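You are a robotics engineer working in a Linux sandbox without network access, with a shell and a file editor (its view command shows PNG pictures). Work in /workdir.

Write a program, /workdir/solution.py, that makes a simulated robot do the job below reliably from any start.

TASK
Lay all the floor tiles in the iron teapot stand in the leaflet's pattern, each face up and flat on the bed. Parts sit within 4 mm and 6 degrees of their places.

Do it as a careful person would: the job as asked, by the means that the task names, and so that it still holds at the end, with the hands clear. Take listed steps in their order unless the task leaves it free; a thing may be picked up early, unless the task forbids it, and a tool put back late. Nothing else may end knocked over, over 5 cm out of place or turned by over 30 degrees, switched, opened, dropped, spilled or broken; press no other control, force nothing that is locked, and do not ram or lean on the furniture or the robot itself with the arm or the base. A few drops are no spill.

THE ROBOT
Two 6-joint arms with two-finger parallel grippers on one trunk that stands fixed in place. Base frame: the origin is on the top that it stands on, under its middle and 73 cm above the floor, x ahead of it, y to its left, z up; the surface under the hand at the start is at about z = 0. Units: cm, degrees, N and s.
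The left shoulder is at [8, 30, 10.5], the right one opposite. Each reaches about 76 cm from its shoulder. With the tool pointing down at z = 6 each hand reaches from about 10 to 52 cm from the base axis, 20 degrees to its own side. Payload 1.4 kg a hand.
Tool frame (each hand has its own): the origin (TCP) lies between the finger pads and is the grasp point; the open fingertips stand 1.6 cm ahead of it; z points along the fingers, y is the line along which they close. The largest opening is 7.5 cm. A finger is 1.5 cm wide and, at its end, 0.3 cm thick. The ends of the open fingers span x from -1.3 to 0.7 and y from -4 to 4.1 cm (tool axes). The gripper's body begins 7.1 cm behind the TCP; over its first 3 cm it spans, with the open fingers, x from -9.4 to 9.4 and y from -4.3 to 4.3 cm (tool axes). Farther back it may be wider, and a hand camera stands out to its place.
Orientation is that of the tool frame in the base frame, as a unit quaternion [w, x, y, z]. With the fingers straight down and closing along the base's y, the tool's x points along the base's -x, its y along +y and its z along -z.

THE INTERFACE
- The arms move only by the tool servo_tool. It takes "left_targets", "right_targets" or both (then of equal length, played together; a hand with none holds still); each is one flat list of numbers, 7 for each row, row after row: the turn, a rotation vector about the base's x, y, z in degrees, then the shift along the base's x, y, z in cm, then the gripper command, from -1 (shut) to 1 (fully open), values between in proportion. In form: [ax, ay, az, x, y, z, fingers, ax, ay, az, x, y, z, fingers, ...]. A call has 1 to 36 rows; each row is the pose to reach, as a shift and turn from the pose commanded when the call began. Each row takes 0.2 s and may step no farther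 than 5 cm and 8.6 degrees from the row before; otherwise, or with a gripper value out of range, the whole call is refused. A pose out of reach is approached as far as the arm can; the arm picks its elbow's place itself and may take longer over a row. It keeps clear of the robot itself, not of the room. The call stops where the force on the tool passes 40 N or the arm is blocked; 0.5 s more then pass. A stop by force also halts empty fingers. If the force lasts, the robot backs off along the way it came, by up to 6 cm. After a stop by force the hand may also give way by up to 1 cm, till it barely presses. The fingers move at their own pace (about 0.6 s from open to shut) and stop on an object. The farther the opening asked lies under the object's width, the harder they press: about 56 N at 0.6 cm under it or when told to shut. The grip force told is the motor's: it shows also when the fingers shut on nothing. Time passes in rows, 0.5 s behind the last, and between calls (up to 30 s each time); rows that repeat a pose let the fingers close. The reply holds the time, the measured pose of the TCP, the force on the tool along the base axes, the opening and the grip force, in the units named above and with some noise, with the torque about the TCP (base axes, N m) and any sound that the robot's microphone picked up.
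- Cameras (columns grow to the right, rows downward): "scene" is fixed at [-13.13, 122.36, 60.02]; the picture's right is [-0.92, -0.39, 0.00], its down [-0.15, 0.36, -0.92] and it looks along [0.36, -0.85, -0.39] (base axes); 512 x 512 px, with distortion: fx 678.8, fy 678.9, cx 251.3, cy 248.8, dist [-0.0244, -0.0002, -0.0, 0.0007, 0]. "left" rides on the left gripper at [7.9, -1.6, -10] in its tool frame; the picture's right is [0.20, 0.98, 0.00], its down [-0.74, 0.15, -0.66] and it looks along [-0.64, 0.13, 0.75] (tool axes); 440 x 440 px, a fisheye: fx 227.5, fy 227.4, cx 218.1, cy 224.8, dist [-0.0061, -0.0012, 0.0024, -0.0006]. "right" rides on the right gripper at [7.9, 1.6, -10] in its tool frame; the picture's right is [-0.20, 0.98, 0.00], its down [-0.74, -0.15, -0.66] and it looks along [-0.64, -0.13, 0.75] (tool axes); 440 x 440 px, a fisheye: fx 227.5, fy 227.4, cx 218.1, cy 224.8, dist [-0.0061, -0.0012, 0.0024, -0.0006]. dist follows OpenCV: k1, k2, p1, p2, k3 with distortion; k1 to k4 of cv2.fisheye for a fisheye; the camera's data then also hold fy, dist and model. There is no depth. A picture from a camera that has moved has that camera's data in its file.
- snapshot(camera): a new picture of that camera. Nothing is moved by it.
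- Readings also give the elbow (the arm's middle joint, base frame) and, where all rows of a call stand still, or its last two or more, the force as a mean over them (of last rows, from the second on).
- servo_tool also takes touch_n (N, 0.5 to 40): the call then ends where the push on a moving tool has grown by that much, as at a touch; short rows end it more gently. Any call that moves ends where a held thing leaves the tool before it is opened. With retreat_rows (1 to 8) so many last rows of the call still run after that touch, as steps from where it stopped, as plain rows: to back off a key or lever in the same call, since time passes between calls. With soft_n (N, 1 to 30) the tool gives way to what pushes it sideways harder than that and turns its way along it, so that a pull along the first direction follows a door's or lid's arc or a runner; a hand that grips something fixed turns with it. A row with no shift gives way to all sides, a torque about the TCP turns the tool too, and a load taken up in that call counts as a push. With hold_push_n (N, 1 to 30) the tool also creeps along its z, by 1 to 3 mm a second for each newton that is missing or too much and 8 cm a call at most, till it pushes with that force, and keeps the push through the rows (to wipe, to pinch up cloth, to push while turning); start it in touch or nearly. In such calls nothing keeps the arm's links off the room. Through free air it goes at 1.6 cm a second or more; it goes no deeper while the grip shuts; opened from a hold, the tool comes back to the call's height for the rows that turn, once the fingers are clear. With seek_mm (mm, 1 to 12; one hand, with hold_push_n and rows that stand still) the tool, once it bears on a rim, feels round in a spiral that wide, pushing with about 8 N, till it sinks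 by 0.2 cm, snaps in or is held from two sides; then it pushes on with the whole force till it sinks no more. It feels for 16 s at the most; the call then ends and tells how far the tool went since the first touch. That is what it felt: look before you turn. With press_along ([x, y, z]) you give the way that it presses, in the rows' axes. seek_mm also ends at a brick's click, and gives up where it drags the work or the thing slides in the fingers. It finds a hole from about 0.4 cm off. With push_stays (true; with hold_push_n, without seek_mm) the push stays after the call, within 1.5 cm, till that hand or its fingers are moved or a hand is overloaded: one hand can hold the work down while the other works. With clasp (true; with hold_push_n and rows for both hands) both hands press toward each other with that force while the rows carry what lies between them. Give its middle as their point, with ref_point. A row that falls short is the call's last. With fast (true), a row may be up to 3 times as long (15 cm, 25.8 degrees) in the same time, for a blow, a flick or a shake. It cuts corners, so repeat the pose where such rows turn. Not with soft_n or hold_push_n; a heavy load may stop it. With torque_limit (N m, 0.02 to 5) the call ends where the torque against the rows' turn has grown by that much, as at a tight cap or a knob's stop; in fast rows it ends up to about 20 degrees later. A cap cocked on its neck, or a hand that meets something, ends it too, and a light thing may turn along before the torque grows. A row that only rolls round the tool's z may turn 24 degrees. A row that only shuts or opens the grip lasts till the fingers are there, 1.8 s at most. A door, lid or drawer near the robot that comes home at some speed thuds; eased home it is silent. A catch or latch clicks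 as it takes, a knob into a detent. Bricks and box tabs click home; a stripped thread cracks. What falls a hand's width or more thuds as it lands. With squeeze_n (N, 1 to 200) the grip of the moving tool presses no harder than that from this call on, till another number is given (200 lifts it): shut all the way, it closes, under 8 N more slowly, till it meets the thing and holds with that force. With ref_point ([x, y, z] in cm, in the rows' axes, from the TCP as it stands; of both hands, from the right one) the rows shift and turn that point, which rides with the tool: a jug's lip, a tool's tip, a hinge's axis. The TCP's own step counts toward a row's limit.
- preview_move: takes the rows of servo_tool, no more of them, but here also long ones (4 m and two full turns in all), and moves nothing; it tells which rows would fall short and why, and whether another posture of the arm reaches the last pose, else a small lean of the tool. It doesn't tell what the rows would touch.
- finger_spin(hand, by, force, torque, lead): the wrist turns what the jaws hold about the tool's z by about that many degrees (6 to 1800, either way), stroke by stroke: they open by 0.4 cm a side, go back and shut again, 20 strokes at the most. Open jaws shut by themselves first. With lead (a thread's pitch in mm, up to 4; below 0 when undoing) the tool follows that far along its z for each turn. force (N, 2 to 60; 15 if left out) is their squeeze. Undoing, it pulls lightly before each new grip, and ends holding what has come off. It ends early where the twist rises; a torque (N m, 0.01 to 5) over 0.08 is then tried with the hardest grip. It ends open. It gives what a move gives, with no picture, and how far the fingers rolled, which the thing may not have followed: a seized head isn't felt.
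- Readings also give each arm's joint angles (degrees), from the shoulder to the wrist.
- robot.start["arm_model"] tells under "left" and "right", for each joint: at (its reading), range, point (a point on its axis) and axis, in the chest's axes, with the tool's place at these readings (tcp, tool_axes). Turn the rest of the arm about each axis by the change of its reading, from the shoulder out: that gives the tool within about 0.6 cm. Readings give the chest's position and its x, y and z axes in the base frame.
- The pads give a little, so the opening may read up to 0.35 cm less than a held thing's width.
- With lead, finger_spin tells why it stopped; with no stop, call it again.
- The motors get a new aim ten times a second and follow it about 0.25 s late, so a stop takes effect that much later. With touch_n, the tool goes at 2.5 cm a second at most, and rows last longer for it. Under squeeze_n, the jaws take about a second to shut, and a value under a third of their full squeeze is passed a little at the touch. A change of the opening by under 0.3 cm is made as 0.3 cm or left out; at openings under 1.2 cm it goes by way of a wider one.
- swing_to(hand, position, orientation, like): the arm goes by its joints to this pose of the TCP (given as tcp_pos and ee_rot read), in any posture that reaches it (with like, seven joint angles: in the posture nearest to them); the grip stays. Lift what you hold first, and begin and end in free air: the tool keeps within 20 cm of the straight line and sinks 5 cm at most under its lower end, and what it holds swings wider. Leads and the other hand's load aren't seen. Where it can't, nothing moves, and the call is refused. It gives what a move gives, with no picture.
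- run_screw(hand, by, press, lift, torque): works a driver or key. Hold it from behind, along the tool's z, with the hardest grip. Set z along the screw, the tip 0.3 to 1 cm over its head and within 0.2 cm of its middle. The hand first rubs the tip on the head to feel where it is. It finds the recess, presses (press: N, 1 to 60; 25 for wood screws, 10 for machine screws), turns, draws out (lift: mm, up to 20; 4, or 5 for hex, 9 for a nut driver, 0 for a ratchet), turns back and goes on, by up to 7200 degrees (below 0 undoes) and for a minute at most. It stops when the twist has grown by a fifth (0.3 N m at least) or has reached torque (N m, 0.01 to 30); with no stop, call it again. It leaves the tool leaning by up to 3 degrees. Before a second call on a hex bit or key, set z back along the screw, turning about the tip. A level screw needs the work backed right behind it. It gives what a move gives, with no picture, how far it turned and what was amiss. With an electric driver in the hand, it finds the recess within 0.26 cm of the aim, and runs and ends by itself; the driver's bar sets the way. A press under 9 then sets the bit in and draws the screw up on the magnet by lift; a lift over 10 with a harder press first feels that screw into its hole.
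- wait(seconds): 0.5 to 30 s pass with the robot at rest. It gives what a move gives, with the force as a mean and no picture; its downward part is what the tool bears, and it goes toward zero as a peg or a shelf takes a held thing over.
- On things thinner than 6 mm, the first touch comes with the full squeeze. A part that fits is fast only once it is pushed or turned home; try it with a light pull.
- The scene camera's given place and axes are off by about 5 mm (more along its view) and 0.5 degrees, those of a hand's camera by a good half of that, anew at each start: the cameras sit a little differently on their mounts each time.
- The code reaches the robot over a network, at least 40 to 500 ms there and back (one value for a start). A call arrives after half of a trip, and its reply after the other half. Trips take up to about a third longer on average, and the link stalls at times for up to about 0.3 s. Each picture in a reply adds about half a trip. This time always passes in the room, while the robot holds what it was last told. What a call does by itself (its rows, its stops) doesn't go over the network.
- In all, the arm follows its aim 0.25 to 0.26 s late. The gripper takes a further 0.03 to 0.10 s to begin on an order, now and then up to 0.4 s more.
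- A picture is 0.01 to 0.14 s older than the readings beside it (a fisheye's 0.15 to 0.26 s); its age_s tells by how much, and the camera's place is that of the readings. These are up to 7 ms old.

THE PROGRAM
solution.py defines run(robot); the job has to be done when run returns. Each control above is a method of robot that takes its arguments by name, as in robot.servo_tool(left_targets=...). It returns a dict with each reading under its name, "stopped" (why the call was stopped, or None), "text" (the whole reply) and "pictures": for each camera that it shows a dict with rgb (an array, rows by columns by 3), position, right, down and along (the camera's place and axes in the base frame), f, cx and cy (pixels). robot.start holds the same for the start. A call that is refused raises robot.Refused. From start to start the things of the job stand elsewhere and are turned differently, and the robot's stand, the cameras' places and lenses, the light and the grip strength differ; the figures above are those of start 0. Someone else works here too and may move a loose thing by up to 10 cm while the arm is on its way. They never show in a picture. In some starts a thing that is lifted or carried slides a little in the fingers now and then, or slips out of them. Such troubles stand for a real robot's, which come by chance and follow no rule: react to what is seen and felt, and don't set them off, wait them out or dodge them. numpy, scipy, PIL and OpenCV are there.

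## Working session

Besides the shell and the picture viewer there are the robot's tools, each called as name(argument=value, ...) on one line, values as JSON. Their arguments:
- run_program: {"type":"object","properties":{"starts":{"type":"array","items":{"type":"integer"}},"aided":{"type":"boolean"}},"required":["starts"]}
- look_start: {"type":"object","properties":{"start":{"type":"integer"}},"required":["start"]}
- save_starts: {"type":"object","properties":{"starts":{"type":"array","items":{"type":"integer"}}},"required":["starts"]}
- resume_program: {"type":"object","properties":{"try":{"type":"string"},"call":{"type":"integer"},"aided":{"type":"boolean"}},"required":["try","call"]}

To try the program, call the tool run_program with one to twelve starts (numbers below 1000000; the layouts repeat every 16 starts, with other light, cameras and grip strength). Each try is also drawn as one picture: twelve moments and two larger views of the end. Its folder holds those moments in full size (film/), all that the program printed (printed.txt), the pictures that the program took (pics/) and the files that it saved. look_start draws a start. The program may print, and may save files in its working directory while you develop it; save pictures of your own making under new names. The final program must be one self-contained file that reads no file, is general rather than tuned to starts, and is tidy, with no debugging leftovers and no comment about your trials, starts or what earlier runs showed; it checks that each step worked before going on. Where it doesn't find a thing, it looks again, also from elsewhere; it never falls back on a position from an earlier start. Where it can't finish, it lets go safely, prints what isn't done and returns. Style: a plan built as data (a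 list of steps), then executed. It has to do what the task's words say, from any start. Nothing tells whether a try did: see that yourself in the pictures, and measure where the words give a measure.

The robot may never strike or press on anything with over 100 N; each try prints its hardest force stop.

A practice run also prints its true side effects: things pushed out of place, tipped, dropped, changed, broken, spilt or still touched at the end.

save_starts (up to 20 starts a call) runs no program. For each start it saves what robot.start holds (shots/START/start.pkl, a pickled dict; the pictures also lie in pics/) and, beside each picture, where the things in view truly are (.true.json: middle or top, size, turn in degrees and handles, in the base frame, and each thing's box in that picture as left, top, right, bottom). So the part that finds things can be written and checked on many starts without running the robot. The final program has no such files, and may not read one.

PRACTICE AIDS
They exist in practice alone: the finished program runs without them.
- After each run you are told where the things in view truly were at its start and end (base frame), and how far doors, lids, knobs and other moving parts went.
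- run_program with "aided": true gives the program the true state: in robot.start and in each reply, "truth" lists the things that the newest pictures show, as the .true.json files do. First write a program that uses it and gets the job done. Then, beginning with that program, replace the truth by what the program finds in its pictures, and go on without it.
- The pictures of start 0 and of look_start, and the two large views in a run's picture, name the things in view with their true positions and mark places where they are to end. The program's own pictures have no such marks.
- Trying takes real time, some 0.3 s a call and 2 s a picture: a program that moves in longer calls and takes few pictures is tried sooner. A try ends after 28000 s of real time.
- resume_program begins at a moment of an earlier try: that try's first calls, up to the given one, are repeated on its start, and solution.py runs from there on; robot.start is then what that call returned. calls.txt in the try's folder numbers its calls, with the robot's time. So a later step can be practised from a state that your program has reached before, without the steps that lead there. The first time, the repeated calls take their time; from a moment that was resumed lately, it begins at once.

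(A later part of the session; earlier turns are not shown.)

```bash
cd /workdir && cat src/80_skills.py src/90_plan.py
```

```text
# ------------------------------------------------------------------------------------ the work

SQUEEZE = 15  # N
# In cm and degrees: a tile is set right beyond the first, and is surely wrong beyond the second.
GOOD_ENOUGH, TOLERANCE = (0.29, 4.5), (0.45, 7)
FEELING = 0.13 * np.array([0 * X, X, -X, Y, -Y])
# Postures close to an arm's foot, to look from before anything is known:
# the first joint's angle, the fingertips' height, the hand's tilt and its roll.
FIRST_LOOKS = [(-90, 14, 0, 0), (-35, 14, 0, 0), (20, 14, 0, 0), (75, 14, 0, 0), (60, 22, 35, 0),
               (20, 22, 35, 0), (-15, 22, 35, 0), (-50, 22, 35, 0), (-45, 12, 0, -100), (50, 12, 0, 100)]


class Worker:
    """The steps of the job. Each one checks its result and raises Trouble if that is wrong."""

    def __init__(self, robot):
        self.world = World(robot, [Arm(robot, "left", 1), Arm(robot, "right", -1)])
        self.mover = Mover(self.world)
        self.choose = Chooser(self.world, self.mover)
        self.surveys = 0

    # Finding things

    def survey(self):
        """Looks all round from both arms, and learns their errors and where things are."""
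        world, mover, views = self.world, self.mover, []
        askew, self.surveys = 12 * ((self.surveys + 1) % 3 - 1), self.surveys + 1

        def go(arm, q):
            mover.follow(arm, mover.sweep(arm, arm.commanded(), q))
        for arm in world.arms:
            if world.stand:
                mover.park(arm)
            go(arm, arm.posture(arm.joints[0], 17, 14))
            mover.find_aim(arm, arm.commanded())
        for arm in world.arms:
            for heading, up, tilt, roll in FIRST_LOOKS:
                go(arm, arm.posture(heading * DEG, 17, up, tilt * DEG, (roll + askew) * DEG))
                views.append(world.picture(arm))
            go(arm, arm.parked)
        world.learn(views)
        self.count_tiles()

    def looks(self, point, count):
        """Pictures of a point, each from another side."""
        for arm, hand in islice(self.choose.viewpoints(point), count):
            try:
                self.mover.travel(arm, hand)
            except NoWay:
                continue
            if arm.grip < OPEN and not self.world.held(arm):
                arm.set_fingers(OPEN)
            yield self.world.look(arm)

    def confirm(self, tile):
        """Looks at a tile from close by, and forgets it if it isn't there."""
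        point = self.world.pose(tile)[:3, 3] + THICK * Z
        for view in self.looks(point, 4 if tile.bearer else 2):
            if tile.seen_in is view or tile not in self.world.things:
                return
        self.world.forget(tile)

    def find_stand(self):
        world = self.world
        if not any(map(world.shows_stand, self.looks(world.pose(world.stand)[:3, 3], 20))):
            raise Trouble("the stand isn't to be seen")

    def search_near(self, point):
        """Looks at a place from several sides, for tiles that may have fallen onto something."""
        world = self.world
        before = Counter({tile: tile.trust for tile in world.tiles})
        views = list(self.looks(point, 5))
        for tile in world.tiles:
            if (tile.kind in world.lost_at and not tile.bearer and apart(world.pose(tile), shift(point)) < 9
                    and tile.trust - before[tile] < len(views) - 1):
                world.forget(tile)
        for kind in world.missing().elements() if views else ():
            seek(world, kind, views, point)

    def count_tiles(self):
        """Makes sure of doubtful tiles and looks for missing ones, unless a fallen one may cover them."""
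        world, stand = self.world, self.world.pose(self.world.stand)
        near = [apply(stand, x * X + RIM * Z) for x in (-7, 7) if world.counted]
        afar = [apply(stand @ level(0, 0, n * np.pi / 4), out * X) for out in (40, 22) for n in range(8)]
        for number, point in enumerate(list(world.lost_at.values())):
            if not world.fallen and (number == 0 or world.missing()):
                self.search_near(point)
        while not world.fallen:
            for tile in sorted(world.tiles, key=lambda tile: (tile.trust > 2, -tile.nearest)):
                if world.is_doubtful(tile):
                    self.confirm(tile)
            if not world.missing():
                world.counted, world.lost_at = True, {}
                return self.choose.note_table()
            if near:
                self.search_near(near.pop())
            elif afar:
                list(self.looks(afar.pop(), 1))
            else:
                raise Trouble("not found: " + ", ".join(kind.name for kind in world.missing()))

    # Fetching

    def gather(self):
        """Brings the tiles that lie beyond an upright grip's reach nearer, the nearest first."""
        world, choose = self.world, self.choose

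        def distance(tile):
            return choose.reach_of(world.pose(tile))
        for _ in range(50):
            far = sorted((tile for tile in world.loose()
                          if distance(tile) > 42 and not choose.grips_on(tile)), key=distance)
            if not far:
                return
            if far[0].nearest > CLOSE_UP + 8:
                self.confirm(far[0])
                far[0].nearest = CLOSE_UP
            else:
                self.make_handy(far, PATTERN)
            self.count_tiles()
        raise Trouble("some tiles are still out of reach")

    def make_handy(self, tiles, slots):
        """Moves one of the tiles to where it is better placed for one of the slots."""
        for tile in tiles:
            takes = self.choose.grips_on(tile, SLANTED)
            wanted = {grip: cost for slot in slots if slot.kind is tile.kind
                      for grip, cost in self.choose.grips_in(slot).items()}
            carry = self.choose.aside(tile, takes, wanted) or self.choose.aside(tile, takes)
            if carry:
                self.take(tile, carry.take)
                return self.set_aside(carry)
        for tile in tiles:
            push = self.choose.push(tile)
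            if push:
                return self.push(push)
        self.confirm(tiles[0])
        raise Trouble(f"no hand can get at a {tiles[0].kind.name}")

    def arrive(self, arm, hand, tile, opening=0.0):
        """Travels to over a pose and makes sure of the tile there; tells how far off that lies."""
        world, expected = self.world, self.world.pose(tile)
        self.mover.travel(arm, above(arm, hand))
        if not self.mover.gets_to(arm, opening, hand):
            raise NoWay(f"the {arm.name} hand can't come down to a {tile.kind.name}")
        if not world.shows_tile(world.look(arm), tile):
            tile.trust = 1
            raise Trouble(f"a {tile.kind.name} isn't to be seen where it lay")
        if not is_near(world.pose(tile), expected, 1.0, 10):
            raise Trouble(f"a {tile.kind.name} doesn't lie as it was last seen")
        return shift((world.pose(tile) - expected)[:3, 3])

    def push(self, push):
        """Draws the shut fingertips along the table, and a tile before them."""
        world, mover, arm, tile = self.world, self.mover, push.arm, push.thing
        tile.failures.update([arm, push.manner])
        arm.set_fingers(0, squeeze_n=SQUEEZE)
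        start = self.arrive(arm, push.start, tile) @ push.start
        press = 0.2 + 1.4 * np.sin(tilt_of(start)) ** 4
        way = [mover.reach(arm, shift(part * push.stroke) @ start)
               for part in np.linspace(0.05, 1, 24) ** 1.5]
        mover.alight(arm, start)
        mover.trail(arm, [q + mover.by_shoulder(arm, q, press) for q in way])
        mover.lift_off(arm)
        pushed = shift(push.stroke - RUN_UP * unit(push.stroke)) @ world.pose(tile)
        world.put(tile, level(*flatten(pushed)), doubts(1.5, 0.005, 0.02, 20))
        tile.failures.clear()
        if world.look(arm) is not tile.seen_in:
            self.confirm(tile)

    def tow_stand(self):
        """Draws the stand a little nearer if it stands where some of its slots are out of reach."""
        world, mover = self.world, self.mover
        for _ in range(3):
            push = self.choose.out_of_reach() and self.choose.tow()
            if not push:
                return
            push.arm.set_fingers(0, squeeze_n=SQUEEZE)
            mover.travel(push.arm, above(push.arm, push.start))
            mover.alight(push.arm, push.start)
            mover.shove(push.arm, push.stroke)
            mover.glide(push.arm, push.arm.hand(push.arm.joints))
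            mover.lift_off(push.arm)
            world.put(world.stand, shift(push.stroke) @ world.pose(world.stand), LYING)
            world.stir()
            self.find_stand()

    def take(self, tile, grip):
        """Pinches a tile by its upper edge, measures how it sits in the fingers and lifts it."""
        world, mover, arm, width = self.world, self.mover, grip.arm, width_of(tile.kind)
        tile.failures[grip] += 1
        arm.grip = OPEN
        self.arrive(arm, world.pose(tile) @ grip.pose(), tile, width + SLACKS[0])
        slack = self.choose.slack(grip, tile.kind, world.pose(tile), mover.gauge(arm, [tile]))
        if not slack:
            raise Trouble(f"no room for the fingers at a {tile.kind.name}")
        arm.set_fingers(width + slack)
        if grip.tilt in UPRIGHT or tile in world.fallen:
            mover.settle(arm, mover.reach(arm, world.pose(tile) @ grip.pose()), 0.16, 0.09)
        else:
            mover.alight(arm, world.pose(tile) @ grip.pose())
        arm.set_fingers(0, squeeze_n=SQUEEZE)
        world.loosen(tile, ASKEW if tile in world.fallen else doubts(0.12, 0, 0, 1.5))
        measured = world.look(arm) is tile.seen_in
        if abs(arm.opening - width) > 0.3 or tile not in world.things:
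            raise Trouble(f"the fingers missed a {tile.kind.name}")
        if measured:
            world.put(tile, world.pose(tile), doubts(0.02, 0.02, 0.3, 0.3), arm)
        else:
            world.put(tile, world.hand(arm) @ inv(grip.pose()), 1.5 * ASKEW, arm)
        mover.lift_off(arm)
        tile.failures.clear()

    def hand_for(self, tile, goal):
        """The pose of the hand that puts the held tile at the goal."""
        return goal @ inv(self.world.pose(tile)) @ self.world.hand(tile.bearer)

    def let_go(self, tile, bearer=None):
        """Leaves the held tile on the table or in the stand, and looks how it lies."""
        world, arm = self.world, tile.bearer
        lying = level(*flatten(world.pose(tile)), BED if bearer else 0.0)
        world.put(tile, lying, SET_DOWN, bearer)
        arm.set_fingers(arm.opening + 0.7)
        self.mover.lift_off(arm)
        arm.set_fingers(OPEN)
        if world.look(arm) is not tile.seen_in:
            self.confirm(tile)
        if tile not in world.things:
            raise Trouble(f"a {tile.kind.name} doesn't lie where it was set down")

    def set_aside(self, carry):
        tile, arm = carry.tile, carry.take.arm
        self.mover.travel(arm, above(arm, carry.goal @ carry.leave.pose()))
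        self.world.look(arm)
        if not self.choose.is_free(placed(tile.kind.outline, carry.goal), tile, 0.5):
            raise Trouble(f"the spot for a {tile.kind.name} is taken")
        self.mover.alight(arm, self.hand_for(tile, tile.kind.turned_like(carry.goal, self.world.pose(tile))))
        self.let_go(tile)

    # Laying

    def lay(self, slot):
        """Puts a tile into the slot unless one is there, and sets it right."""
        world = self.world
        if not world.tile_in(slot):
            self.tow_stand()
            self.make_room(slot)
            self.bring(slot)
        for _ in range(3):
            if not world.lies_right(slot, *GOOD_ENOUGH):
                self.set_right(slot)
        tile = world.tile_in(slot)
        if tile and not world.lies_right(slot, *TOLERANCE) and self.choose.grips_on(tile):
            world.unlay(tile)
        if not world.tile_in(slot):
            raise Trouble(f"the {slot} isn't in its place")

    def make_room(self, slot):
        """Pushes back the laid tiles that crowd a slot."""
        for other in PATTERN:
            tile, entry = self.world.tile_in(other), placed(slot.kind.outline, self.choose.way_in(slot))
            if tile and gap(entry, self.world.outline(tile)) < 0.05:
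                self.set_right(other)

    def bring(self, slot):
        world, kind = self.world, slot.kind
        for _ in range(8):
            if kind in world.missing():
                raise Trouble(f"a {kind.name} has gone from its place")
            carry = self.choose.into(slot, world.loose(kind))
            if carry:
                break
            self.make_handy(world.loose(kind), [slot])
        else:
            raise Trouble(f"no grip brings a {kind.name} into its place")
        tile, arm = carry.tile, carry.take.arm
        self.take(tile, carry.take)
        self.mover.travel(arm, above(arm, world.pose(world.stand) @ slot.pose @ carry.leave.pose()))
        self.check_hold(tile)
        self.insert(tile, slot)
        self.centre(tile, slot)
        self.let_go(tile, world.stand)
        if tile.support < 0.95:
            Seeker(world, tile, list(self.looks(world.pose(tile)[:3, 3] + THICK * Z, 3))).check_flat()

    def check_hold(self, tile):
        """Looks at the tile in the fingers and at the stand under it."""
        world = self.world
        view = world.look(tile.bearer)
        slip = world.state[tile.part]
        if tile.seen_in is not view or norm(slip[:3]) > 0.55 or norm(slip[3:]) > 6 * DEG:
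            raise Trouble(f"a {tile.kind.name} has slipped in the fingers")
        if not world.shows_stand(view):
            raise Trouble("the stand isn't where it was")

    def hover(self, tile, goal, height):
        """Settles the held tile where the shoulder alone will lower it to its goal."""
        mover, arm = self.mover, tile.bearer

        def posture():
            low = mover.reach(arm, self.hand_for(tile, goal()))
            return low - mover.by_shoulder(arm, low, height)
        for _ in range(3):
            mover.settle(arm, posture(), 0.05, 0.2)
            self.check_hold(tile)
            miss = untwist(inv(arm.hand(posture())) @ arm.hand(arm.joints))
            if max(norm(miss[:2]), abs(miss[5]) * tile.kind.radius) < 0.07:
                return

    def insert(self, tile, slot):
        """Lowers the held tile into its slot, feeling round for the way in if it catches."""
        world, mover, arm = self.world, self.mover, tile.bearer
        height = BED + THICK + 0.65 - slot.mouth

        def mouth():
            return slot.kind.turned_like(self.choose.way_in(slot), world.pose(tile))
        self.hover(tile, mouth, height)
        mover.sink(arm, height + 0.3)
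        for offset in FEELING:
            if self.depth_in(tile, slot) > 0.25:
                break
            mover.unload(arm)
            self.check_hold(tile)
            mover.slide(arm, world.pose(tile), mouth() @ shift(offset))
            mover.sink(arm, 0.5)
        world.stir()
        self.check_hold(tile)
        if self.depth_in(tile, slot) < 0.2 or apart(world.pose(tile), mouth()) > 1:
            raise Trouble("it doesn't go in")

    def depth_in(self, tile, slot):
        """How far the highest corner of the held tile's underside is below the slot's mouth."""
        return slot.mouth - apply(self.world.pose(tile), raised(tile.kind.outline, 0))[:, 2].max()

    def centre(self, tile, slot):
        """Slides the held tile, just clear of what bore it, to its exact place."""
        world, mover, arm = self.world, self.mover, tile.bearer
        mover.unload(arm)
        for _ in range(2):
            mover.slide(arm, world.pose(tile), world.goal(tile, slot.aim))
            self.check_hold(tile)
            if apart(world.pose(tile), world.goal(tile, slot.aim)) < 0.09:
                break
        if self.depth_in(tile, slot) < 0.1:
            mover.sink(arm, 0.2)
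            if self.depth_in(tile, slot) < 0.2:
                raise Trouble("it doesn't go in")
            mover.unload(arm)  # or the opening fingers would drag the neighbours along
        world.stir()

    def nudge(self, push):
        """Pushes a tile by a measured length with the shut fingertips."""
        world, mover, arm, tile = self.world, self.mover, push.arm, push.thing
        arm.set_fingers(0, squeeze_n=SQUEEZE)
        q = mover.reach(arm, self.arrive(arm, push.start, tile) @ push.start)
        mover.settle(arm, q - mover.by_shoulder(arm, q, 1.7), 0.07, 0.3)
        mover.sink(arm, 1.7)
        mover.unload(arm)
        mover.slide(arm, world.hand(arm), level(*flatten(shift(push.stroke) @ push.start)))
        self.withdraw(arm, tile, push.stroke - NUDGE_GAP * unit(push.stroke))

    def drag(self, push):
        """Rests one fingertip on a laid tile and slides that over the bed, by opening the fingers."""
        world, mover, arm, tile = self.world, self.mover, push.arm, push.thing

        def fingertip():
            return world.hand(arm)[:3, 3] @ unit(push.stroke) + arm.opening / 2
        arm.set_fingers(DRAG_OPENING)
        mover.alight(arm, self.arrive(arm, push.start, tile, DRAG_OPENING) @ push.start)
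        mover.sink(arm, 0.1)
        end = fingertip() + norm(push.stroke)
        while fingertip() < end - 0.07 and arm.grip < DRAG_OPENING + 2 * norm(push.stroke) + 0.7:
            arm.set_fingers(arm.grip + 0.32)
        self.withdraw(arm, tile, push.stroke)

    def withdraw(self, arm, tile, moved):
        """Takes a hand off a tile that it has moved by about so much."""
        world = self.world
        self.mover.lift_off(arm)
        arm.set_fingers(OPEN)
        world.stir()
        world.put(tile, shift(moved) @ world.pose(tile), 1.3 * SET_DOWN, tile.bearer)

    def set_right(self, slot):
        """Nudges a laid tile that lies askew, if there is room for that, or else drags it."""
        world, tile = self.world, self.world.tile_in(slot)
        if not tile:
            return
        goal = world.goal(tile, slot.aim)
        nudge = not is_near(world.pose(tile), goal, np.inf, 3) and self.choose.squaring(tile, goal)
        drag = self.choose.drag(tile, goal)
        if nudge:
            self.nudge(nudge)
        elif drag:
            self.drag(drag)
        self.confirm(tile)

    def inspect(self):
        """Looks at every tile in the stand once more, and sets right what isn't."""
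        for _ in range(3):
            last_seen = {tile: tile.seen_in for tile in self.world.laid}
            for tile, view in last_seen.items():
                if tile.seen_in is view:
                    self.confirm(tile)
            if all(self.world.lies_right(slot, *GOOD_ENOUGH) for slot in PATTERN):
                return
            for slot in PATTERN:
                self.lay(slot)
        wrong = [str(slot) for slot in PATTERN if not self.world.lies_right(slot, *TOLERANCE)]
        if wrong:
            raise Trouble("not right: " + ", ".join(wrong))

    # After trouble

    def recover(self):
        """Frees the hands, finds the stand and the tiles again and picks up those that have fallen."""
        world = self.world
        if not world.counted:
            return
        self.raise_hands()
        self.find_stand()
        self.empty_hands()
        for stray in set(world.laid) - set(map(world.tile_in, PATTERN)):
            world.unlay(stray)
        for _ in range(6):
            self.count_tiles()
            self.park_hands()
            if not world.fallen:
                return
            self.rescue(world.fallen[0])
        raise Trouble("a fallen tile can't be picked up")

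    def rescue(self, tile):
        """Lays a fallen tile face up on the bare table, or else pushes it to where it has more room."""
        world, choose = self.world, self.choose
        carry = choose.aside(tile, choose.grips_on(tile) or choose.grips_on(tile, SLANTED))
        if not carry:
            push = choose.clearing(tile)
            if push:
                self.nudge(push)
            return world.forget(tile)
        self.take(tile, carry.take)
        world.stir()
        if tile.kind in TILES or carry.take.tilt not in UPRIGHT:
            return self.set_aside(carry)
        if not tile.back:
            self.hand_over(tile)
        return self.put_down(tile)

    def hand_over(self, tile):
        """Passes a tile that is held from its back to the other hand."""
        mover, giver, taker = self.mover, tile.bearer, self.mover.other(tile.bearer)
        first = self.hand_for(tile, np.eye(4))
        holds = {giver: first, taker: second_hold(tile.kind, first)}
        meeting = self.choose.meeting(tile, holds)
        near, back = ({arm: mover.reach(arm, meeting @ hold @ step) for arm, hold in holds.items()}
                      for step in (np.eye(4), STEP_BACK))
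        taker.grip = OPEN
        for arm in holds:
            mover.swing(arm, back[arm])
        try:
            for arm in holds:
                mover.settle(arm, near[arm], 0.12, 0.12, limit=1.0)
            taker.set_fingers(0, squeeze_n=SQUEEZE)
            if taker.opening < 1:
                raise Trouble(f"the {taker.name} hand missed a {tile.kind.name}")
            self.world.put(tile, meeting, ASKEW, taker)
        finally:
            mover.other(tile.bearer).set_fingers(OPEN)
            for arm in (mover.other(tile.bearer), tile.bearer):
                mover.glide(arm, arm.hand(back[arm]))

    def put_down(self, tile):
        """Leaves the held tile on the table. If it was overturned, it then has to be found anew."""
        mover, arm, hold = self.mover, tile.bearer, self.hand_for(tile, np.eye(4))
        hand = None if tile.kind in TILES else self.choose.leaning(tile, hold)
        if hand is not None:
            mover.travel(arm, above(arm, hand))
            mover.alight(arm, hand)
            self.world.forget(tile)
            self.world.lost_at[tile.kind.proper] = hand[:3, 3]
            arm.set_fingers(arm.opening + 1)
            for stop in ways_out(hand):
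                mover.glide(arm, arm.hand(mover.reach(arm, stop)))
            return
        degrees, tilt = round(flatten(hold)[2] / (90 * DEG)) % 4 * 90, round(np.arcsin(hold[2, 0]) / DEG)
        carry = self.choose.aside(tile, {Grip(arm, degrees, tilt, tile.kind.height): 0})
        if carry:
            self.set_aside(carry)
        else:
            mover.sink(arm, 2)
            self.let_go(tile)

    def raise_hands(self):
        for arm in self.world.arms:
            tile = self.world.held(arm)
            if tile:
                arm.set_fingers(0)
                if arm.opening < 1:
                    self.world.forget(tile)
            elif arm.opening > arm.grip + 0.5:
                arm.set_fingers(arm.opening + 0.7)
            self.mover.rise(arm)
            if arm.adrift:
                self.mover.regain(arm)

    def empty_hands(self):
        for tile in filter(None, map(self.world.held, self.world.arms)):
            self.put_down(tile)

    def park_hands(self):
        for arm in self.world.arms:
            self.mover.park(arm)

    def clear_hands(self):
        self.raise_hands()
        self.empty_hands()
        self.park_hands()


# ------------------------------------------------------------------------------------ the plan

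@dataclass
class Step:
    what: str
    action: object
    arguments: tuple = ()
    tries: int = 16


PLAN = [
    Step("find the stand, the leaflet and the tiles", Worker.survey, tries=3),
    Step("fetch the far tiles", Worker.gather, tries=20),
    *(Step(f"lay the {slot}", Worker.lay, (slot,)) for slot in PATTERN),
    Step("check the whole pattern", Worker.inspect, tries=4),
]
LAST_STEP = Step("take the hands away", Worker.clear_hands, tries=3)


def carry_out(worker, step):
    for attempt in range(step.tries):
        worker.choose.setbacks = attempt
        try:
            if attempt and step is not LAST_STEP:
                worker.recover()
            step.action(worker, *step.arguments)
            return True
        except Exception as trouble:  # whatever it is, the hands have to end up safe
            print(f"{step.what}: {trouble}")
    return False


def run(robot):
    worker = Worker(robot)
    for number, step in enumerate(PLAN):
        if not carry_out(worker, step):
            print("Not done:", "; ".join(left.what for left in PLAN[number:]))
            break
    if not carry_out(worker, LAST_STEP):
        print("Not done:", LAST_STEP.what)
```

```bash
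cd /workdir && cat src/60_motion.py src/30_arm.py
```

```text
# ------------------------------------------------------------------------------------ moving

TRAVEL_HEIGHT = 5.2
ELBOW_ROOM = 29.3  # what a folded arm needs to turn round
DETOURS = [(34, 6), (26, 6), (21, 7), (18.5, 12), (26, 16)]  # the wrist's reach, the tips' height
# The arm as chains of balls: link, first and last centre in the link's frame, radius.
BALLS = [(0, (0, 0, 0), (0, 0, 26.4), 4.0), (1, (-5.8, 0, 1.4), (0, 0, 25.2), 3.8),
         (3, (0, 0, 0), (-5.2, 0, 0), 3.8), (4, (4.5, 0, 15), (4.5, 0, 11), 3.5),
         (4, (-1, 3, 9.6), (8.2, 3, 9.6), 1.4), (4, (-1, -3, 9.6), (8.2, -3, 9.6), 1.4),
         (4, (-7.8, -1.6, 11.2), (-7.8, 1.6, 11.2), 1.8)]


def chain(first, last, radius):
    """Rows of centre and radius of balls that overlap along a line."""
    centres = np.linspace(first, last, int(norm(np.subtract(last, first)) / radius) + 2)
    return np.c_[centres, np.full(len(centres), radius)]


TRUNK = np.vstack([chain((-1.2, 0, 10.5), (-15.9, 0, 54.5), 2.5), chain((0, 0, 4), (0, 0, 8), 4.0),
                   [0, 0, 1, 5.4], chain((6, 30, 1), (6, 30, 6), 4.2), chain((6, -30, 1), (6, -30, 6), 4.2)])


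def above(arm, hand):
    """The pose over this one in which a hand travels; higher far out, where the arm sags."""
    out = (hand[:3, 3] - arm.base) * [1, 1, 0]
    far = max(0, norm(out) - 42)
    return shift(max(TRAVEL_HEIGHT + 0.06 * far - hand[2, 3], 2) * Z - 0.025 * far * unit(out)) @ hand


class Mover:
    """Moves the hands to true poses, clear of everything that is known."""

    def __init__(self, world):
        self.world = world

    def other(self, arm):
        return next(other for other in self.world.arms if other is not arm)

    def joints_for(self, arm, target):
        """The joint angles that truly bring a hand to the pose, or None."""
        q = arm.solve(target)
        for _ in range(3):
            if not np.isnan(q).any():
                q = arm.solve(target @ inv(self.world.hand(arm, q)) @ arm.hand(q))
        return q if np.all((JOINT_LOW <= q) & (q <= JOINT_HIGH)) else None

    def balls(self, arm, q):
        links = [*arm.links(q)[:4], self.world.hand(arm, q)]
        return np.vstack([chain(*apply(links[link], np.array(ends)), radius)
                          for link, *ends, radius in BALLS])

    def gauge(self, arm, ignore=()):
        """A function of joint angles and opening that tells how much room the arm has to spare."""
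        world, other = self.world, self.other(arm)
        round_ones = np.vstack([TRUNK, self.balls(other, other.parked)])
        solids = [(np.array([[0, 0, 1, 0]]), 0.1)]
        solids += [(faces(raised(plate, 0, 3)), 0.2) for plate in FOOT_PLATES]
        load = [apply(inv(world.hand(arm)) @ world.pose(tile), tile.kind.corners)
                for tile in world.tiles if tile.bearer is arm and tile not in ignore]
        for thing in world.things:
            if thing not in ignore and thing.bearer is not arm:
                shapes = STAND_SOLIDS if thing.kind is STAND else [thing.kind.solid]
                solids += [(planes @ inv(world.pose(thing)), 0.15) for planes in shapes]
        if world.leaflet is not None:
            bases = apply(inv(world.leaflet), np.array([arm.base, other.base]))
            wall = np.array([[0, -1, 0, max(*LEAFLET[:, 1], *bases[:, 1] + ELBOW_ROOM)]])
            solids += [(planes @ inv(world.leaflet), 0.6) for planes in (faces(LEAFLET), wall)]

        def room(q, opening):
            if q is None:
                return -np.inf
            cuts = np.hstack([finger_cuts(opening, side) for side in (1, -1)])
            tips = np.vstack([*cuts, *(cuts[1:] + cuts[:-1]) / 2, *load])
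            tips, own = apply(world.hand(arm, q), tips), self.balls(arm, q)
            balls = np.vstack([own[4:] + [0, 0, 0, 0.7], np.c_[tips, 0 * tips[:, 0]]])
            centres, radii = balls[:, :3], balls[:, 3]
            spare = (norm(centres[:, None] - round_ones[:, :3], axis=2) - round_ones[:, 3]).min(1)
            spare = np.min([spare, *(outside(planes, centres) - margin for planes, margin in solids)], axis=0)
            by_upper_arm = norm(tips[:, None] - own[:6, :3], axis=2).min() - 6
            return min((spare - radii).min(), by_upper_arm, 2 * arm.own_room(q))
        return room

    def sweep(self, arm, start, end):
        """Joint angles along the way between two postures, the fingertips changing height evenly."""
        way = np.linspace(start, end, int(abs(end - start).sum() / (2.5 * DEG)) + 2)
        heights = np.array([arm.hand(q)[2, 3] for q in way])
        humps = heights - np.linspace(heights[0], heights[-1], len(way))
        return np.array([q + self.by_shoulder(arm, q, hump) for q, hump in zip(way, humps)])

    def follow(self, arm, way):
        """Plays as few of these closely spaced postures as the limit on a row allows."""
        rows, hands = [arm.aim], [arm.hand(q) for q in way]
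        for hand, ahead in zip(hands, hands[1:]):
            step = untwist(inv(rows[-1]) @ ahead)
            if norm(step[:3]) > 3.5 or norm(step[3:]) > 8 * DEG:
                rows.append(hand)
        arm.play(rows[1:] + [hands[-1]] * 3)

    def route(self, arm, opening, end, *onward):
        """The simplest way to a posture that has room, provided that the arm can then go onward."""
        start, gauge = arm.commanded(), self.gauge(arm)

        def room(q):
            return gauge(q + stiction(q) * SHOULDER, opening)
        enough = min(0.3, room(start) - 0.3, room(end) - 0.3)
        most, best = -np.inf, None
        for stops in [[], *([arm.posture(q[0], out, up, roll=q[5]) for q in (start, end)]
                            for out, up in DETOURS)]:
            stops = [start, *stops, end]
            way = np.vstack([self.sweep(arm, a, b) for a, b in zip(stops, stops[1:])])
            most, best = max((most, best), (min(map(room, way)), way), key=itemgetter(0))
            if most >= enough:
                break
        obstacles = ["robot's body"] + ["other arm"] * int(self.other(arm).is_parked)
        coarse = [*best[::len(best) // 24 + 1], end]
        if most < min(enough, -0.5) or any(arm.balks_at([*coarse, last], opening, obstacles)
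                                           for last in onward or [end]):
            raise NoWay(f"the {arm.name} arm has no free way")
        return best

    def gets_to(self, arm, opening, *hands):
        """Whether a hand can come down to the first of these poses and pass through the others."""
        try:
            self.route(arm, opening, *(self.reach(arm, hand) for hand in (above(arm, hands[0]), *hands)))
        except NoWay:
            return False
        return True

    def swing(self, arm, end):
        self.follow(arm, self.route(arm, min(max(arm.grip, arm.opening), OPEN), end))

    def reach(self, arm, target):
        q = self.joints_for(arm, target)
        if q is None:
            raise NoWay(f"a pose is out of the {arm.name} arm's reach")
        return q

    def travel(self, arm, target):
        """Brings a hand to a pose in free air, with the other arm out of the way."""
        self.park(self.other(arm))
        self.swing(arm, self.reach(arm, target))

    def park(self, arm):
        if not arm.is_parked:
            self.rise(arm)
            self.swing(arm, arm.parked)

    def find_aim(self, arm, q):
        """Learns where the motors really aim, from where the hand comes to rest in free air."""
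        for _ in range(2):
            arm.rock(q)
            arm.aim, arm.adrift = arm.hand(arm.joints), False

    def regain(self, arm):
        """Takes charge again of an arm that fell short of its aim."""
        if arm.overbent:
            q = np.maximum(arm.commanded(), JOINT_LOW + 6 * DEG * np.eye(6)[2])
            arm.raise_elbow(q + self.by_shoulder(arm, q, arm.hand(q)[2, 3] - 12))
        self.park(self.other(arm))
        self.swing(arm, arm.posture(0, 28, 12))
        self.find_aim(arm, arm.commanded())

    def glide(self, arm, end, pace=1.0):
        """Moves the commanded pose straight to its end, by the pace in each row."""
        arm.play(between(arm.aim, end, pace, 5 * DEG) + [end] * 2)

    def trail(self, arm, way):
        """Follows joint angles closely, by leading each moving joint by what it will trail."""
        lead = 0.8 * stiction(arm.joints) * np.clip((way[-1] - arm.joints) / (0.3 * DEG), -1, 1)
        arm.play([arm.hand(q + lead) for q in [*way, way[-1]]])

    def by_shoulder(self, arm, q, down):
        """The turn of the shoulder that lowers a hand by so much."""
        return SHOULDER * down / (apart(arm.hand(q), shift(arm.base)) - SHOULDER_OUT)

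    def sink(self, arm, down):
        """Lowers a hand till it is borne, by the shoulder alone: friction holds the other joints."""
        q = arm.commanded() + stiction(arm.joints) * SHOULDER
        arm.play([arm.hand(q + self.by_shoulder(arm, q, part)) for part in np.linspace(0, down, 5)])
        for _ in range(5):
            before = arm.joints[1]
            q[1] = before + 1.3 * stiction(q)[1] + 0.45 * DEG
            arm.play([arm.hand(q)])
            if arm.joints[1] - before < 0.15 * DEG:
                return

    def alight(self, arm, target):
        """Sets a hand, or what it holds, gently down on the table."""
        q = self.reach(arm, target)
        q = q - self.by_shoulder(arm, q, 1.6)
        self.glide(arm, arm.hand(q))
        arm.rock(q)
        self.sink(arm, 2.2)
        arm.play([arm.hand(arm.joints - 0.1 * stiction(arm.joints) * SHOULDER)])

    def unload(self, arm):
        """Raises a hand just off what bears it."""
        start, q = arm.joints, arm.commanded()
        for lead in np.arange(0.7, 2.0, 0.13):
            q[1] = (start - lead * stiction(start) - self.by_shoulder(arm, start, 0.2))[1]
            arm.play([arm.hand(q)])
            if (arm.hand(arm.joints) - arm.hand(start))[2, 3] > 0.2:
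                return

    def slide(self, arm, frame, goal):
        """Moves a frame that rides with a hand sideways to its goal; friction holds the height."""
        q, riding = arm.joints, inv(self.world.hand(arm)) @ frame

        def miss(change):
            return flatten(inv(goal) @ self.world.hand(arm, arm.joints + change @ SIDEWAYS) @ riding)
        for gain in (1.0, 0.8, 0.8):
            left = miss(np.zeros(3))
            if norm(left * [1, 1, 4]) < 0.05:
                return
            q = q - gain * solve(slope(miss, 3), left) @ SIDEWAYS
            arm.rock(q, (1, 0, 0, 1, 1, 1))

    def shove(self, arm, stroke):
        """Moves a hand along a stroke against something heavy, leading it by ever more."""
        start, along = self.world.hand(arm), unit(stroke)
        for _ in range(35):
            gone = (self.world.hand(arm) - start)[:3, 3] @ along
            if gone > norm(stroke) or apart(arm.aim, arm.hand(arm.joints)) > 12:
                return
            q = self.reach(arm, shift((gone + 0.6) * along - 0.03 * Z) @ start)
            arm.play([arm.hand(arm.commanded() + q - arm.joints)])

    def lift_off(self, arm):
        """Lifts a hand, at first by the shoulder alone, to the height at which it travels."""
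        q = self.joints_for(arm, above(arm, self.world.hand(arm)))
        start = arm.joints - stiction(arm.joints) * SHOULDER
        arm.play([arm.hand(start - self.by_shoulder(arm, start, up)) for up in (0, 0, 0.3, 0.6, 0.9, 1.2, 1.2)])
        self.glide(arm, arm.hand(start - self.by_shoulder(arm, start, 4.5) if q is None
                                 else q - stiction(q) * SHOULDER))

    def rise(self, arm):
        if self.world.hand(arm)[2, 3] < TRAVEL_HEIGHT - 0.7:
            self.lift_off(arm)

    def settle(self, arm, q, across, up, limit=0.55):
        """Brings a hand to rest within these distances of a posture, if friction allows."""
        self.glide(arm, arm.hand(q))
        miss = np.zeros(6)
        for leniency in np.linspace(1, 2, 8):
            arm.rock(q)
            before, miss = miss, untwist(inv(arm.aim) @ arm.hand(arm.joints))
            if min(norm(before[:3]), norm(miss[:3])) > limit:
                arm.adrift = True
                raise Trouble(f"the {arm.name} hand doesn't get to its place")
            arm.aim = arm.aim @ twist(miss * 0.7 / max(1, norm(miss[:3]) / 0.5))
            if norm(miss[:2]) < leniency * across and abs(miss[2]) < leniency * up:
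                return

# ------------------------------------------------------------------------------------ the arms

# The hand's frame lies between the fingertips. With the fingers down its z is up and its x points
# away from the camera; the fingers close along its y.
TCP_TO_HAND = shift([0.12, 0, 1.23]) @ turn(np.pi * Y)
WRIST_TO_HAND = shift([4.4, 0, 16.6]) @ TCP_TO_HAND
SHOULDER_OUT, UPPER_ARM, FOREARM, FOREARM_BEND, WRIST = 2.0, 26.4, 25.224, 13.76 * DEG, 7.41
JOINT_LOW = np.array([-145, -85, 24, -86, 5, -115]) * DEG
JOINT_HIGH = np.array([170, 115, 170, 86, 175, 115]) * DEG
SHOULDER, SIDEWAYS = np.eye(6)[1], np.eye(6)[[0, 3, 5]]  # the joints that make the last small moves
OPEN = 7.5
# Cuts through a finger: height, least and greatest x, inner and outer y beyond half the opening.
FINGER = [(0.0, -0.59, 0.59, -0.05, 0.19), (2.7, -0.65, 2.91, 0.04, 0.64),
          (6.77, -0.63, 6.41, 0.18, 2.35), (8.5, -0.73, 6.6, 0.18, 2.35)]


class Trouble(Exception):
    """A step did not go as planned."""


class NoWay(Trouble):
    """A move was not begun, for want of reach or room."""


def finger_cuts(opening, side):
    return np.array([[[x, side * (y + opening / 2), z] for x, y in product((x0, x1), (y0, y1))]
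                     for z, x0, x1, y0, y1 in FINGER])


def loads(q):
    """The pull of the arm's own weight on each joint, roughly."""
    upper, fore, tool = np.sin(np.cumsum(q[1:4]) - [0, FOREARM_BEND, 0])
    return np.array([0, upper + 0.8 * fore + 0.2 * tool, fore + 0.3 * tool, tool, np.cos(q[4]), q[5]])


def stiction(q):
    """How far each joint's friction lets it trail its aim."""
    return ([0.35, 0.2, 0.2, 0.55, 0.55, 0.75] + abs(loads(q)) * [0, 0.85, 0.63, 0.9, 0, 0]) * DEG


class Arm:
    """One arm as its motors know it: kinematics, readings and the pose last commanded."""

    def __init__(self, robot, name, side):
        self.robot, self.name, self.side = robot, name, side
        self.base = np.array([6.0, 30.0 * side, 10.49])
        self.read(robot.start)
        self.aim, self.adrift = self.hand(self.joints), False
        self.grip, self.parked = OPEN, self.posture(-60 * DEG, 17, 12)
        picture = robot.start["pictures"][name]
        axes = Rotation.from_matrix(np.array([picture[axis] for axis in ("right", "down", "along")]).T)
        self.mount = inv(self.aim) @ pose(axes.as_matrix(), picture["position"])

    def links(self, q):
        """The frames of the shoulder, the elbow, the two wrist joints and the hand."""
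        shoulder = (shift(self.base) @ turn(-self.side * q[0] * Z) @ shift(SHOULDER_OUT * X)
                    @ turn(q[1] * Y))
        elbow = shoulder @ shift(UPPER_ARM * Z) @ turn((q[2] - FOREARM_BEND) * Y)
        pitch = elbow @ shift(FOREARM * Z) @ turn((q[3] + FOREARM_BEND) * Y)
        wrist = pitch @ shift(WRIST * Z)
        hand = (wrist @ turn(self.side * (np.pi / 2 - q[4]) * X) @ turn(-self.side * q[5] * Z)
                @ WRIST_TO_HAND)
        return np.array([shoulder, elbow, pitch, wrist, hand])

    def hand(self, q):
        return self.links(q)[-1]

    def solve(self, hand):
        """The joint angles for a pose of the hand; NaN where it is out of reach."""
        wrist = hand @ inv(WRIST_TO_HAND)
        x, y, z = wrist[:3, 3] - self.base
        heading = np.arctan2(y, x)
        local = turn(-heading * Z) @ wrist
        pitch = np.arctan2(local[0, 2], local[2, 2]) % (2 * np.pi)
        out, up = np.hypot(x, y) - SHOULDER_OUT - WRIST * np.sin(pitch), z - WRIST * np.cos(pitch)
        cosine = (out ** 2 + up ** 2 - UPPER_ARM ** 2 - FOREARM ** 2) / (2 * UPPER_ARM * FOREARM)
        if abs(cosine) > 1:
            return np.full(6, np.nan)
        bend = np.arccos(cosine)
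        lift = np.arctan2(out, up) - np.arctan2(FOREARM * np.sin(bend), UPPER_ARM + FOREARM * cosine)
        return np.array([-self.side * heading, lift, bend + FOREARM_BEND,
                         pitch - lift - bend - FOREARM_BEND,
                         np.pi / 2 + self.side * np.arcsin(np.clip(local[1, 2], -1, 1)),
                         -self.side * np.arctan2(local[1, 0], local[1, 1])])

    def posture(self, heading, out, up, tilt=0.0, roll=0.0):
        """Joint angles by the first joint's angle, the wrist's reach and the fingertips' height."""
        hand = level(*self.base[:2], -self.side * heading) @ shift([out, 0, up + 17.83])
        q = self.solve(hand @ turn((np.pi - tilt) * Y) @ WRIST_TO_HAND)
        return np.r_[q[:5], roll]

    def own_room(self, q):
        """How much nearer the camera and the wrist may come to the upper arm."""
        shoulder, _, _, wrist, hand = self.links(q)
        camera = (inv(shoulder) @ hand @ self.mount)[:2, 3]
        return min(norm(camera) - 7.3, apart(wrist, shift(self.base)) + 0.4 * max(hand[2, 3], 6) - 20.4)

    def read(self, reply):
        """Takes the joint angles from a reply, refined by its finer reading of the position."""
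        q = np.delete(reply[f"{self.name}_joint angles"], 2) * DEG

        def tcp(change):
            return (self.hand(q + change) @ inv(TCP_TO_HAND))[:3, 3]
        rates = slope(tcp, 6)
        miss = reply[f"{self.name}_tcp_pos"] - tcp(0)
        self.joints = q + rates.T @ solve(rates @ rates.T + 400 * np.eye(3), miss)
        self.opening = reply[f"{self.name}_gripper_width"]

    @property
    def overbent(self):
        return self.joints[2] < FOREARM_BEND

    @property
    def is_parked(self):
        return abs(self.joints - self.parked).max() < 3 * DEG

    def commanded(self):
        q = self.solve(self.aim)
        return self.joints if np.isnan(q).any() else q

    def drive(self):
        """Which way each joint is being driven, from -1 to 1."""
        return np.clip((self.commanded() - self.joints) / stiction(self.joints), -1, 1) ** 3

    def targets(self, hands, opening):
        """Poses of the hand as rows for servo_tool."""
        start, turned, rows = self.aim @ inv(TCP_TO_HAND), np.zeros(3), []
        for hand in hands:
            tcp = hand @ inv(TCP_TO_HAND)
            least = untwist(tcp @ inv(start))[3:] / DEG
            turned = least - 360 * unit(least) * (norm(least - turned) > 180)
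            rows += [*turned, *(tcp - start)[:3, 3], 2 * opening / OPEN - 1]
        return {f"{self.name}_targets": [float(value) for value in rows]}

    def balks_at(self, way, opening, obstacles):
        """Whether the robot would keep the arm from the last of these postures, to spare itself."""
        try:
            text = self.robot.preview_move(**self.targets(map(self.hand, way), opening))["text"]
        except self.robot.Refused:
            return False
        return "last pose" in text and any(obstacle in text for obstacle in obstacles)

    def play(self, hands, **options):
        """Takes the hand through these poses."""
        hands = [hand for ends in zip([self.aim, *hands], hands)
                 for hand in between(*ends, 4.7, 8.5 * DEG)]
        for part in (hands[first:first + 36] for first in range(0, len(hands), 36)):
            try:
                reply = self.robot.servo_tool(**self.targets(part, self.grip), **options)
            except self.robot.Refused as refusal:
                raise Trouble(f"the {self.name} arm refused to move: {refusal}") from refusal
            was_overbent = self.overbent
            self.read(reply)
            self.aim = part[-1]
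            if reply["stopped"] or "out of reach" in reply["text"] or self.overbent > was_overbent:
                self.aim, self.adrift = self.hand(self.joints), not reply["stopped"] or self.overbent
                raise Trouble(f"the {self.name} arm stopped: {reply['stopped'] or 'it fell short'}")

    def raise_elbow(self, q):
        """Brings an elbow that has snapped through the straight back up, in the posture q."""
        tcp = self.hand(q) @ inv(TCP_TO_HAND)
        self.read(self.robot.swing_to(
            hand=self.name, position=tcp[:3, 3].tolist(), like=np.insert(q / DEG, 2, 0).tolist(),
            orientation=np.roll(Rotation.from_matrix(tcp[:3, :3]).as_quat(), 1).tolist()))
        self.aim = self.hand(q)

    def rock(self, q, joints=(1, 1, -1, 1, 1, 1)):
        """Rocks joints about q, less and less, so that they don't stick short of it."""
        ends = [q + stiction(q) * joints * size * (-1) ** n
                for n, size in enumerate(np.linspace(1.45, 0.6, 13))]
        self.play([self.hand(end) for end in [q, *np.repeat(ends, 2, axis=0), q]])

    def set_fingers(self, opening, **options):
        self.grip = float(np.clip(opening, 0, OPEN))
        self.play([self.aim] * 2, **options)
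```

```bash
cd /workdir && head -1 runs/033_start161/trace.txt | tr ';' '\n'; cat t6.py; cat a31.py; cat ov.py; cat dev_run.py
```

```text
  48   learn 15 leaflet True stand [40.87 15.22 45.82]18
 long border [26.85 37.36 59.89]9
 red flower [37.82 55.21 25.67]7
 small triangle [26.7  18.1  93.16]8
 small triangle [  32.99   26.2  -103.42]10
 short border [ 22.32  -3.18 102.08]8
 small triangle [ 18.13 -13.53  57.1 ]7
 red flower [ 23.45 -18.02  62.94]6
 large triangle [ 8.61  4.63 47.73]7
 large triangle [  12.34  -10.01 -124.48]6
 short border [ 64.7   37.45 125.47]5
 small triangle [  71.96   31.66 -124.6 ]3
 large triangle [49.57 47.   17.94]7
 large triangle [78.45 29.53 68.73]3
 long border [49.15  9.58 44.79]3
# restore world before look n
from t1 import *
import pickle
KINDS={k.name:k for k in (STAND,*TILES,*(o for t in TILES for o in list(t.overturned())[::-1]))}
_c={}
def data(run):
    if run not in _c: _c.clear(); _c[run]=(logs(run),logs(run,'looks'))
    return _c[run]
def restore(run,n):
    L,K=data(run); d=K[n]; k=Worker(Fake(L[0][2])); w=k.world
    w.state,w.spread,w.leaflet=d['state'].copy(),d['spread'].copy(),d['leaflet']
    for a,s,l in zip(w.arms,d['arms'],d['last']): a.joints,a.aim,a.opening,a.grip=s; w.last_joints[a]=l
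    w.things=[Thing(KINDS[t[0]],t[1],None,t[3],t[4],None,t[5]) for t in d['things']]
    A={a.name:a for a in w.arms}
    for t,s in zip(w.things,d['things']): t.bearer=A[s[2]] if s[2] in A else None if s[2] is None else w.things[s[2]]
    a=A[d['arm']]; v=View(a,w.lenses[a],L[n][2]['pictures'][a.name]['rgb']); k.choose.note_table(); w.counted=True
    return k,w,v
def moves(run):
    "per servo call: n, arm name, commanded joints, measured joints"
    L=data(run)[0]; r=Fake(L[0][2]); arms=[Arm(r,'left',1),Arm(r,'right',-1)]; out={}
    for n,(name,kw,rep,_) in enumerate(L):
        for a in arms:
            k=a.name+'_targets'
            if k in kw and name=='servo_tool' and 'stopped' in rep:
                row=np.array(kw[k][-7:]); t=a.aim@inv(TCP_TO_HAND); a.read(rep)
                a.aim=pose(turn(row[:3]*DEG)[:3,:3]@t[:3,:3],t[:3,3]+row[3:6])@TCP_TO_HAND
                out[n]=(a,a.commanded(),a.joints,rep)
                if rep['stopped'] or 'out of reach' in rep['text']: a.aim=a.hand(a.joints)
    return out
import sys,lib0,numpy as np,cv2
run,ns=sys.argv[1].split(':'); L=lib0.logs(run)
x0,y0,x1,y1=map(int,sys.argv[2].split(',')) if len(sys.argv)>2 else (0,0,440,440)
ims=[]
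for n in map(int,ns.split(',')):
    p=list(L[n][2]['pictures'].values())[0]; im=np.ascontiguousarray(p['rgb'][y0:y1,x0:x1]).copy()
    cv2.putText(im,str(n),(2,12),0,.4,(255,0,0),1); ims.append(im)
lib0.sheet(ims,'v/a.png',int(sys.argv[4]) if len(sys.argv)>4 else 4,float(sys.argv[3]) if len(sys.argv)>3 else 1)
# overlay of estimates after studying given looks: ov.py RUN:n1,n2
from t6 import *
ims=[]
for a in sys.argv[1:]:
    r,ns=a.split(':'); run=r.replace('/','_start')
    for n in map(int,ns.split(',')):
        k,w,v=restore(run,n); w.study(v); im=cv2.resize(np.uint8(255*(v.rgb/255)**.8),None,fx=1.25,fy=1.25,interpolation=cv2.INTER_CUBIC)
        for t in w.things:
            for p in v.pixels(apply(w.pose(t),t.kind.border))[::2]:
                if 0<p[0]<440 and 0<p[1]<440: cv2.circle(im,tuple(np.rint((p+.5)*1.25-.5).astype(int)),0,(0,0,255) if t.seen_in is v else (255,0,0),-1)
        cv2.putText(im,f'{r[4:]}:{n}',(2,12),0,.4,(255,0,0)); ims.append(im[:420])
sheet(ims,'v/a.png',3,1)
import traceback,sys
np.set_printoptions(precision=2,suppress=True,linewidth=200)
def six(T): return untwist(T)/[1,1,1,DEG,DEG,DEG]
TRACE=[]; SAID=[]
_print=print
def note(*a): TRACE.append(f'{ROBOT.n:4d} '+' '.join(str(x) for x in a))
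def print(*a):
    note('!!',*a); SAID.append(1)
    if len(SAID)<3 or 'Not done' in a[0]: _print(ROBOT.n,' '.join(map(str,a))[:110])
    if sys.exc_info()[1] and not isinstance(sys.exc_info()[1],Trouble): note('TB',traceback.format_exc())
def _desc(w,t): return f'{t.kind.name} {flatten(w.pose(t))/[1,1,DEG]}'
def _err(w,t,F=None):
    S=inv(w.pose(w.stand))@(w.pose(t) if F is None else F); s=min([s for s in PATTERN if s.kind is t.kind.proper],key=lambda s:apart(s.pose,S))
    return np.r_[(S-s.aim)[:3,3],tilt_of(S)/DEG,wrap(flatten(inv(s.pose)@S)[2],t.kind.period)/DEG]
def _hook(cls,name,before=None,after=None):
    f=getattr(cls,name)
    def g(s,*a,**k):
        if before: note(name,before(s,*a))
        r=f(s,*a,**k)
        if after: note('  '+name,after(s,r,*a))
        return r
    setattr(cls,name,g)
_hook(Worker,'take',lambda s,t,g:f'{_desc(s.world,t)} {g.arm.name} {g.degrees} {g.tilt}',lambda s,r,t,g:f'{six(g.pose()@inv(s.hand_for(t,np.eye(4))))} open {g.arm.opening}')
_hook(Worker,'push',lambda s,p:f'{_desc(s.world,p.thing)} {p.arm.name} tilt {tilt_of(p.start)/DEG:.0f} {p.stroke}')
_hook(Worker,'set_aside',lambda s,c:flatten(c.goal)/[1,1,DEG])
_hook(Worker,'confirm',lambda s,t:_desc(s.world,t),lambda s,r,t:_desc(s.world,t) if t in s.world.things else 'GONE')
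_hook(Worker,'check_hold',None,lambda s,r,t:f'{_err(s.world,t)} slip {s.world.state[t.part]/[1,1,1,DEG,DEG,DEG]}')
_hook(Worker,'let_go',None,lambda s,r,t,b=None:f'{_err(s.world,t) if b else ""}')
_in=lambda s,q: _err(s.world,s.world.tile_in(q)) if s.world.tile_in(q) else None
_hook(Worker,'set_right',lambda s,q:f'{q.kind.name} {_in(s,q)}',lambda s,r,q:_in(s,q))
_hook(Worker,'nudge',None,lambda s,r,p:f'True {p.stroke}')
_hook(Worker,'drag',None,lambda s,r,p:f'True {p.stroke}')
_hook(Worker,'rescue',lambda s,t:_desc(s.world,t))
_hook(Worker,'search_near',lambda s,p:p)
_hook(Seeker,'best_pose',None,lambda s,r,p,*a:f'{s.kind.name} merit {r[0]:.2f} {flatten(r[1])/[1,1,DEG]} z {r[1][2,3]:.2f} tilt {tilt_of(r[1])/DEG:.0f}'+' check'*len(a))
_hook(Seeker,'enter',None,lambda s,r,F:f'{_desc(s.world,s.tile)} z {F[2,3]:.1f} tilt {tilt_of(F)/DEG:.0f}'+(f' back {s.tile.back} {s.unlike_back(F,1):.3f} {s.unlike_back(F,-1):.3f}' if s.tile.back else ''))
_hook(Chooser,'leaning',None,lambda s,r,t,h:None if r is None else f'{r[:3,3]} q {s.mover.reach(t.bearer,r)/DEG}')
_hook(Chooser,'meeting',None,lambda s,r,t,h:f'{r[:3,3]} '+' '.join(str(s.mover.reach(a,r@h[a])//DEG) for a in h))
_hook(Worker,'hand_over',None,lambda s,r,t:t.bearer.opening)
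def _held(m,a): return [f'{_err(m.world,t)} lag {(a.commanded()-a.joints)/DEG}' for t in m.world.tiles if t.bearer is a]
for _n in ('slide','sink','unload'): _hook(Mover,_n,None,lambda s,r,a,*b:_held(s,a))
_hook(Worker,'hover',None,lambda s,r,t,g,h:f'goal {_err(s.world,t,g())}')
_hook(Worker,'inspect',None,lambda s,r:' '.join('%.1f,%.1f,%.1f'%tuple(_in(s,q)[[0,1,4]]*[10,10,1]) for q in PATTERN))
_hook(World,'learn',None,lambda s,r,v:f'{len(s.things)} leaflet {s.leaflet is not None} '+'; '.join(_desc(s,t)+str(t.trust) for t in s.things))
_run=run
def run(robot):
    global ROBOT
    ROBOT=Logged(robot)
    try: _run(ROBOT)
    finally:
        _print('real',round(time.time()-ROBOT.t0),'cpu',round(time.process_time())); open('trace.txt','w').write('\n'.join(TRACE)+'\n'); ROBOT.save()
_hook(Mover,'shove',lambda s,a,st:f'{_desc(s.world,s.world.stand)} {st} from {s.world.hand(a)[:3,3]}'); _hook(Worker,'find_stand',None,lambda s,r:_desc(s.world,s.world.stand))
```

```bash
cd /workdir && ls runs/033_start161/ | head -30; sed -n 160,220p runs/033_start161/calls.txt | cut -c1-150
```

```text
calls.txt
film
film.png
log.00.part
log.01.part
looks.00.part
pics
printed.txt
solution.py
trace.txt
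160 383.2 s servo_tool
161 384.3 s servo_tool
162 385.7 s servo_tool
163 387.9 s servo_tool
164 390.0 s servo_tool
165 391.4 s servo_tool
166 391.7 s snapshot
167 399.5 s preview_move
168 399.8 s preview_move
169 405.4 s servo_tool
170 406.1 s preview_move
171 410.0 s servo_tool
172 410.3 s preview_move
173 410.6 s snapshot
174 413.4 s servo_tool
175 420.0 s servo_tool
176 421.8 s servo_tool
177 422.9 s servo_tool
178 423.9 s servo_tool
179 425.0 s servo_tool
180 430.8 s servo_tool
181 433.1 s servo_tool
182 435.3 s servo_tool
183 435.6 s snapshot
184 444.2 s preview_move
185 444.8 s preview_move
186 446.1 s servo_tool
187 446.5 s preview_move
188 448.4 s servo_tool
189 448.7 s preview_move
190 449.0 s snapshot
191 451.7 s servo_tool
192 458.2 s servo_tool
193 460.0 s servo_tool
194 461.1 s servo_tool
195 462.1 s servo_tool
196 468.0 s servo_tool
197 470.2 s servo_tool
198 472.5 s servo_tool
199 472.8 s snapshot
200 474.1 s preview_move
201 476.0 s servo_tool
202 477.6 s servo_tool
203 477.9 s snapshot
204 479.0 s preview_move
205 484.4 s servo_tool
206 484.8 s snapshot
207 485.7 s preview_move
208 489.0 s servo_tool
209 489.3 s snapshot
210 490.3 s preview_move
211 493.5 s servo_tool
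212 493.9 s snapshot
213 495.1 s preview_move
214 500.8 s servo_tool
215 501.1 s snapshot
216 510.4 s preview_move
217 510.7 s preview_move
218 516.4 s servo_tool
219 517.0 s preview_move
220 520.2 s servo_tool
```

```bash
cd /workdir && python3 ov.py 033/161:173,183,190,199,203,222
```

```text
(no output)
```

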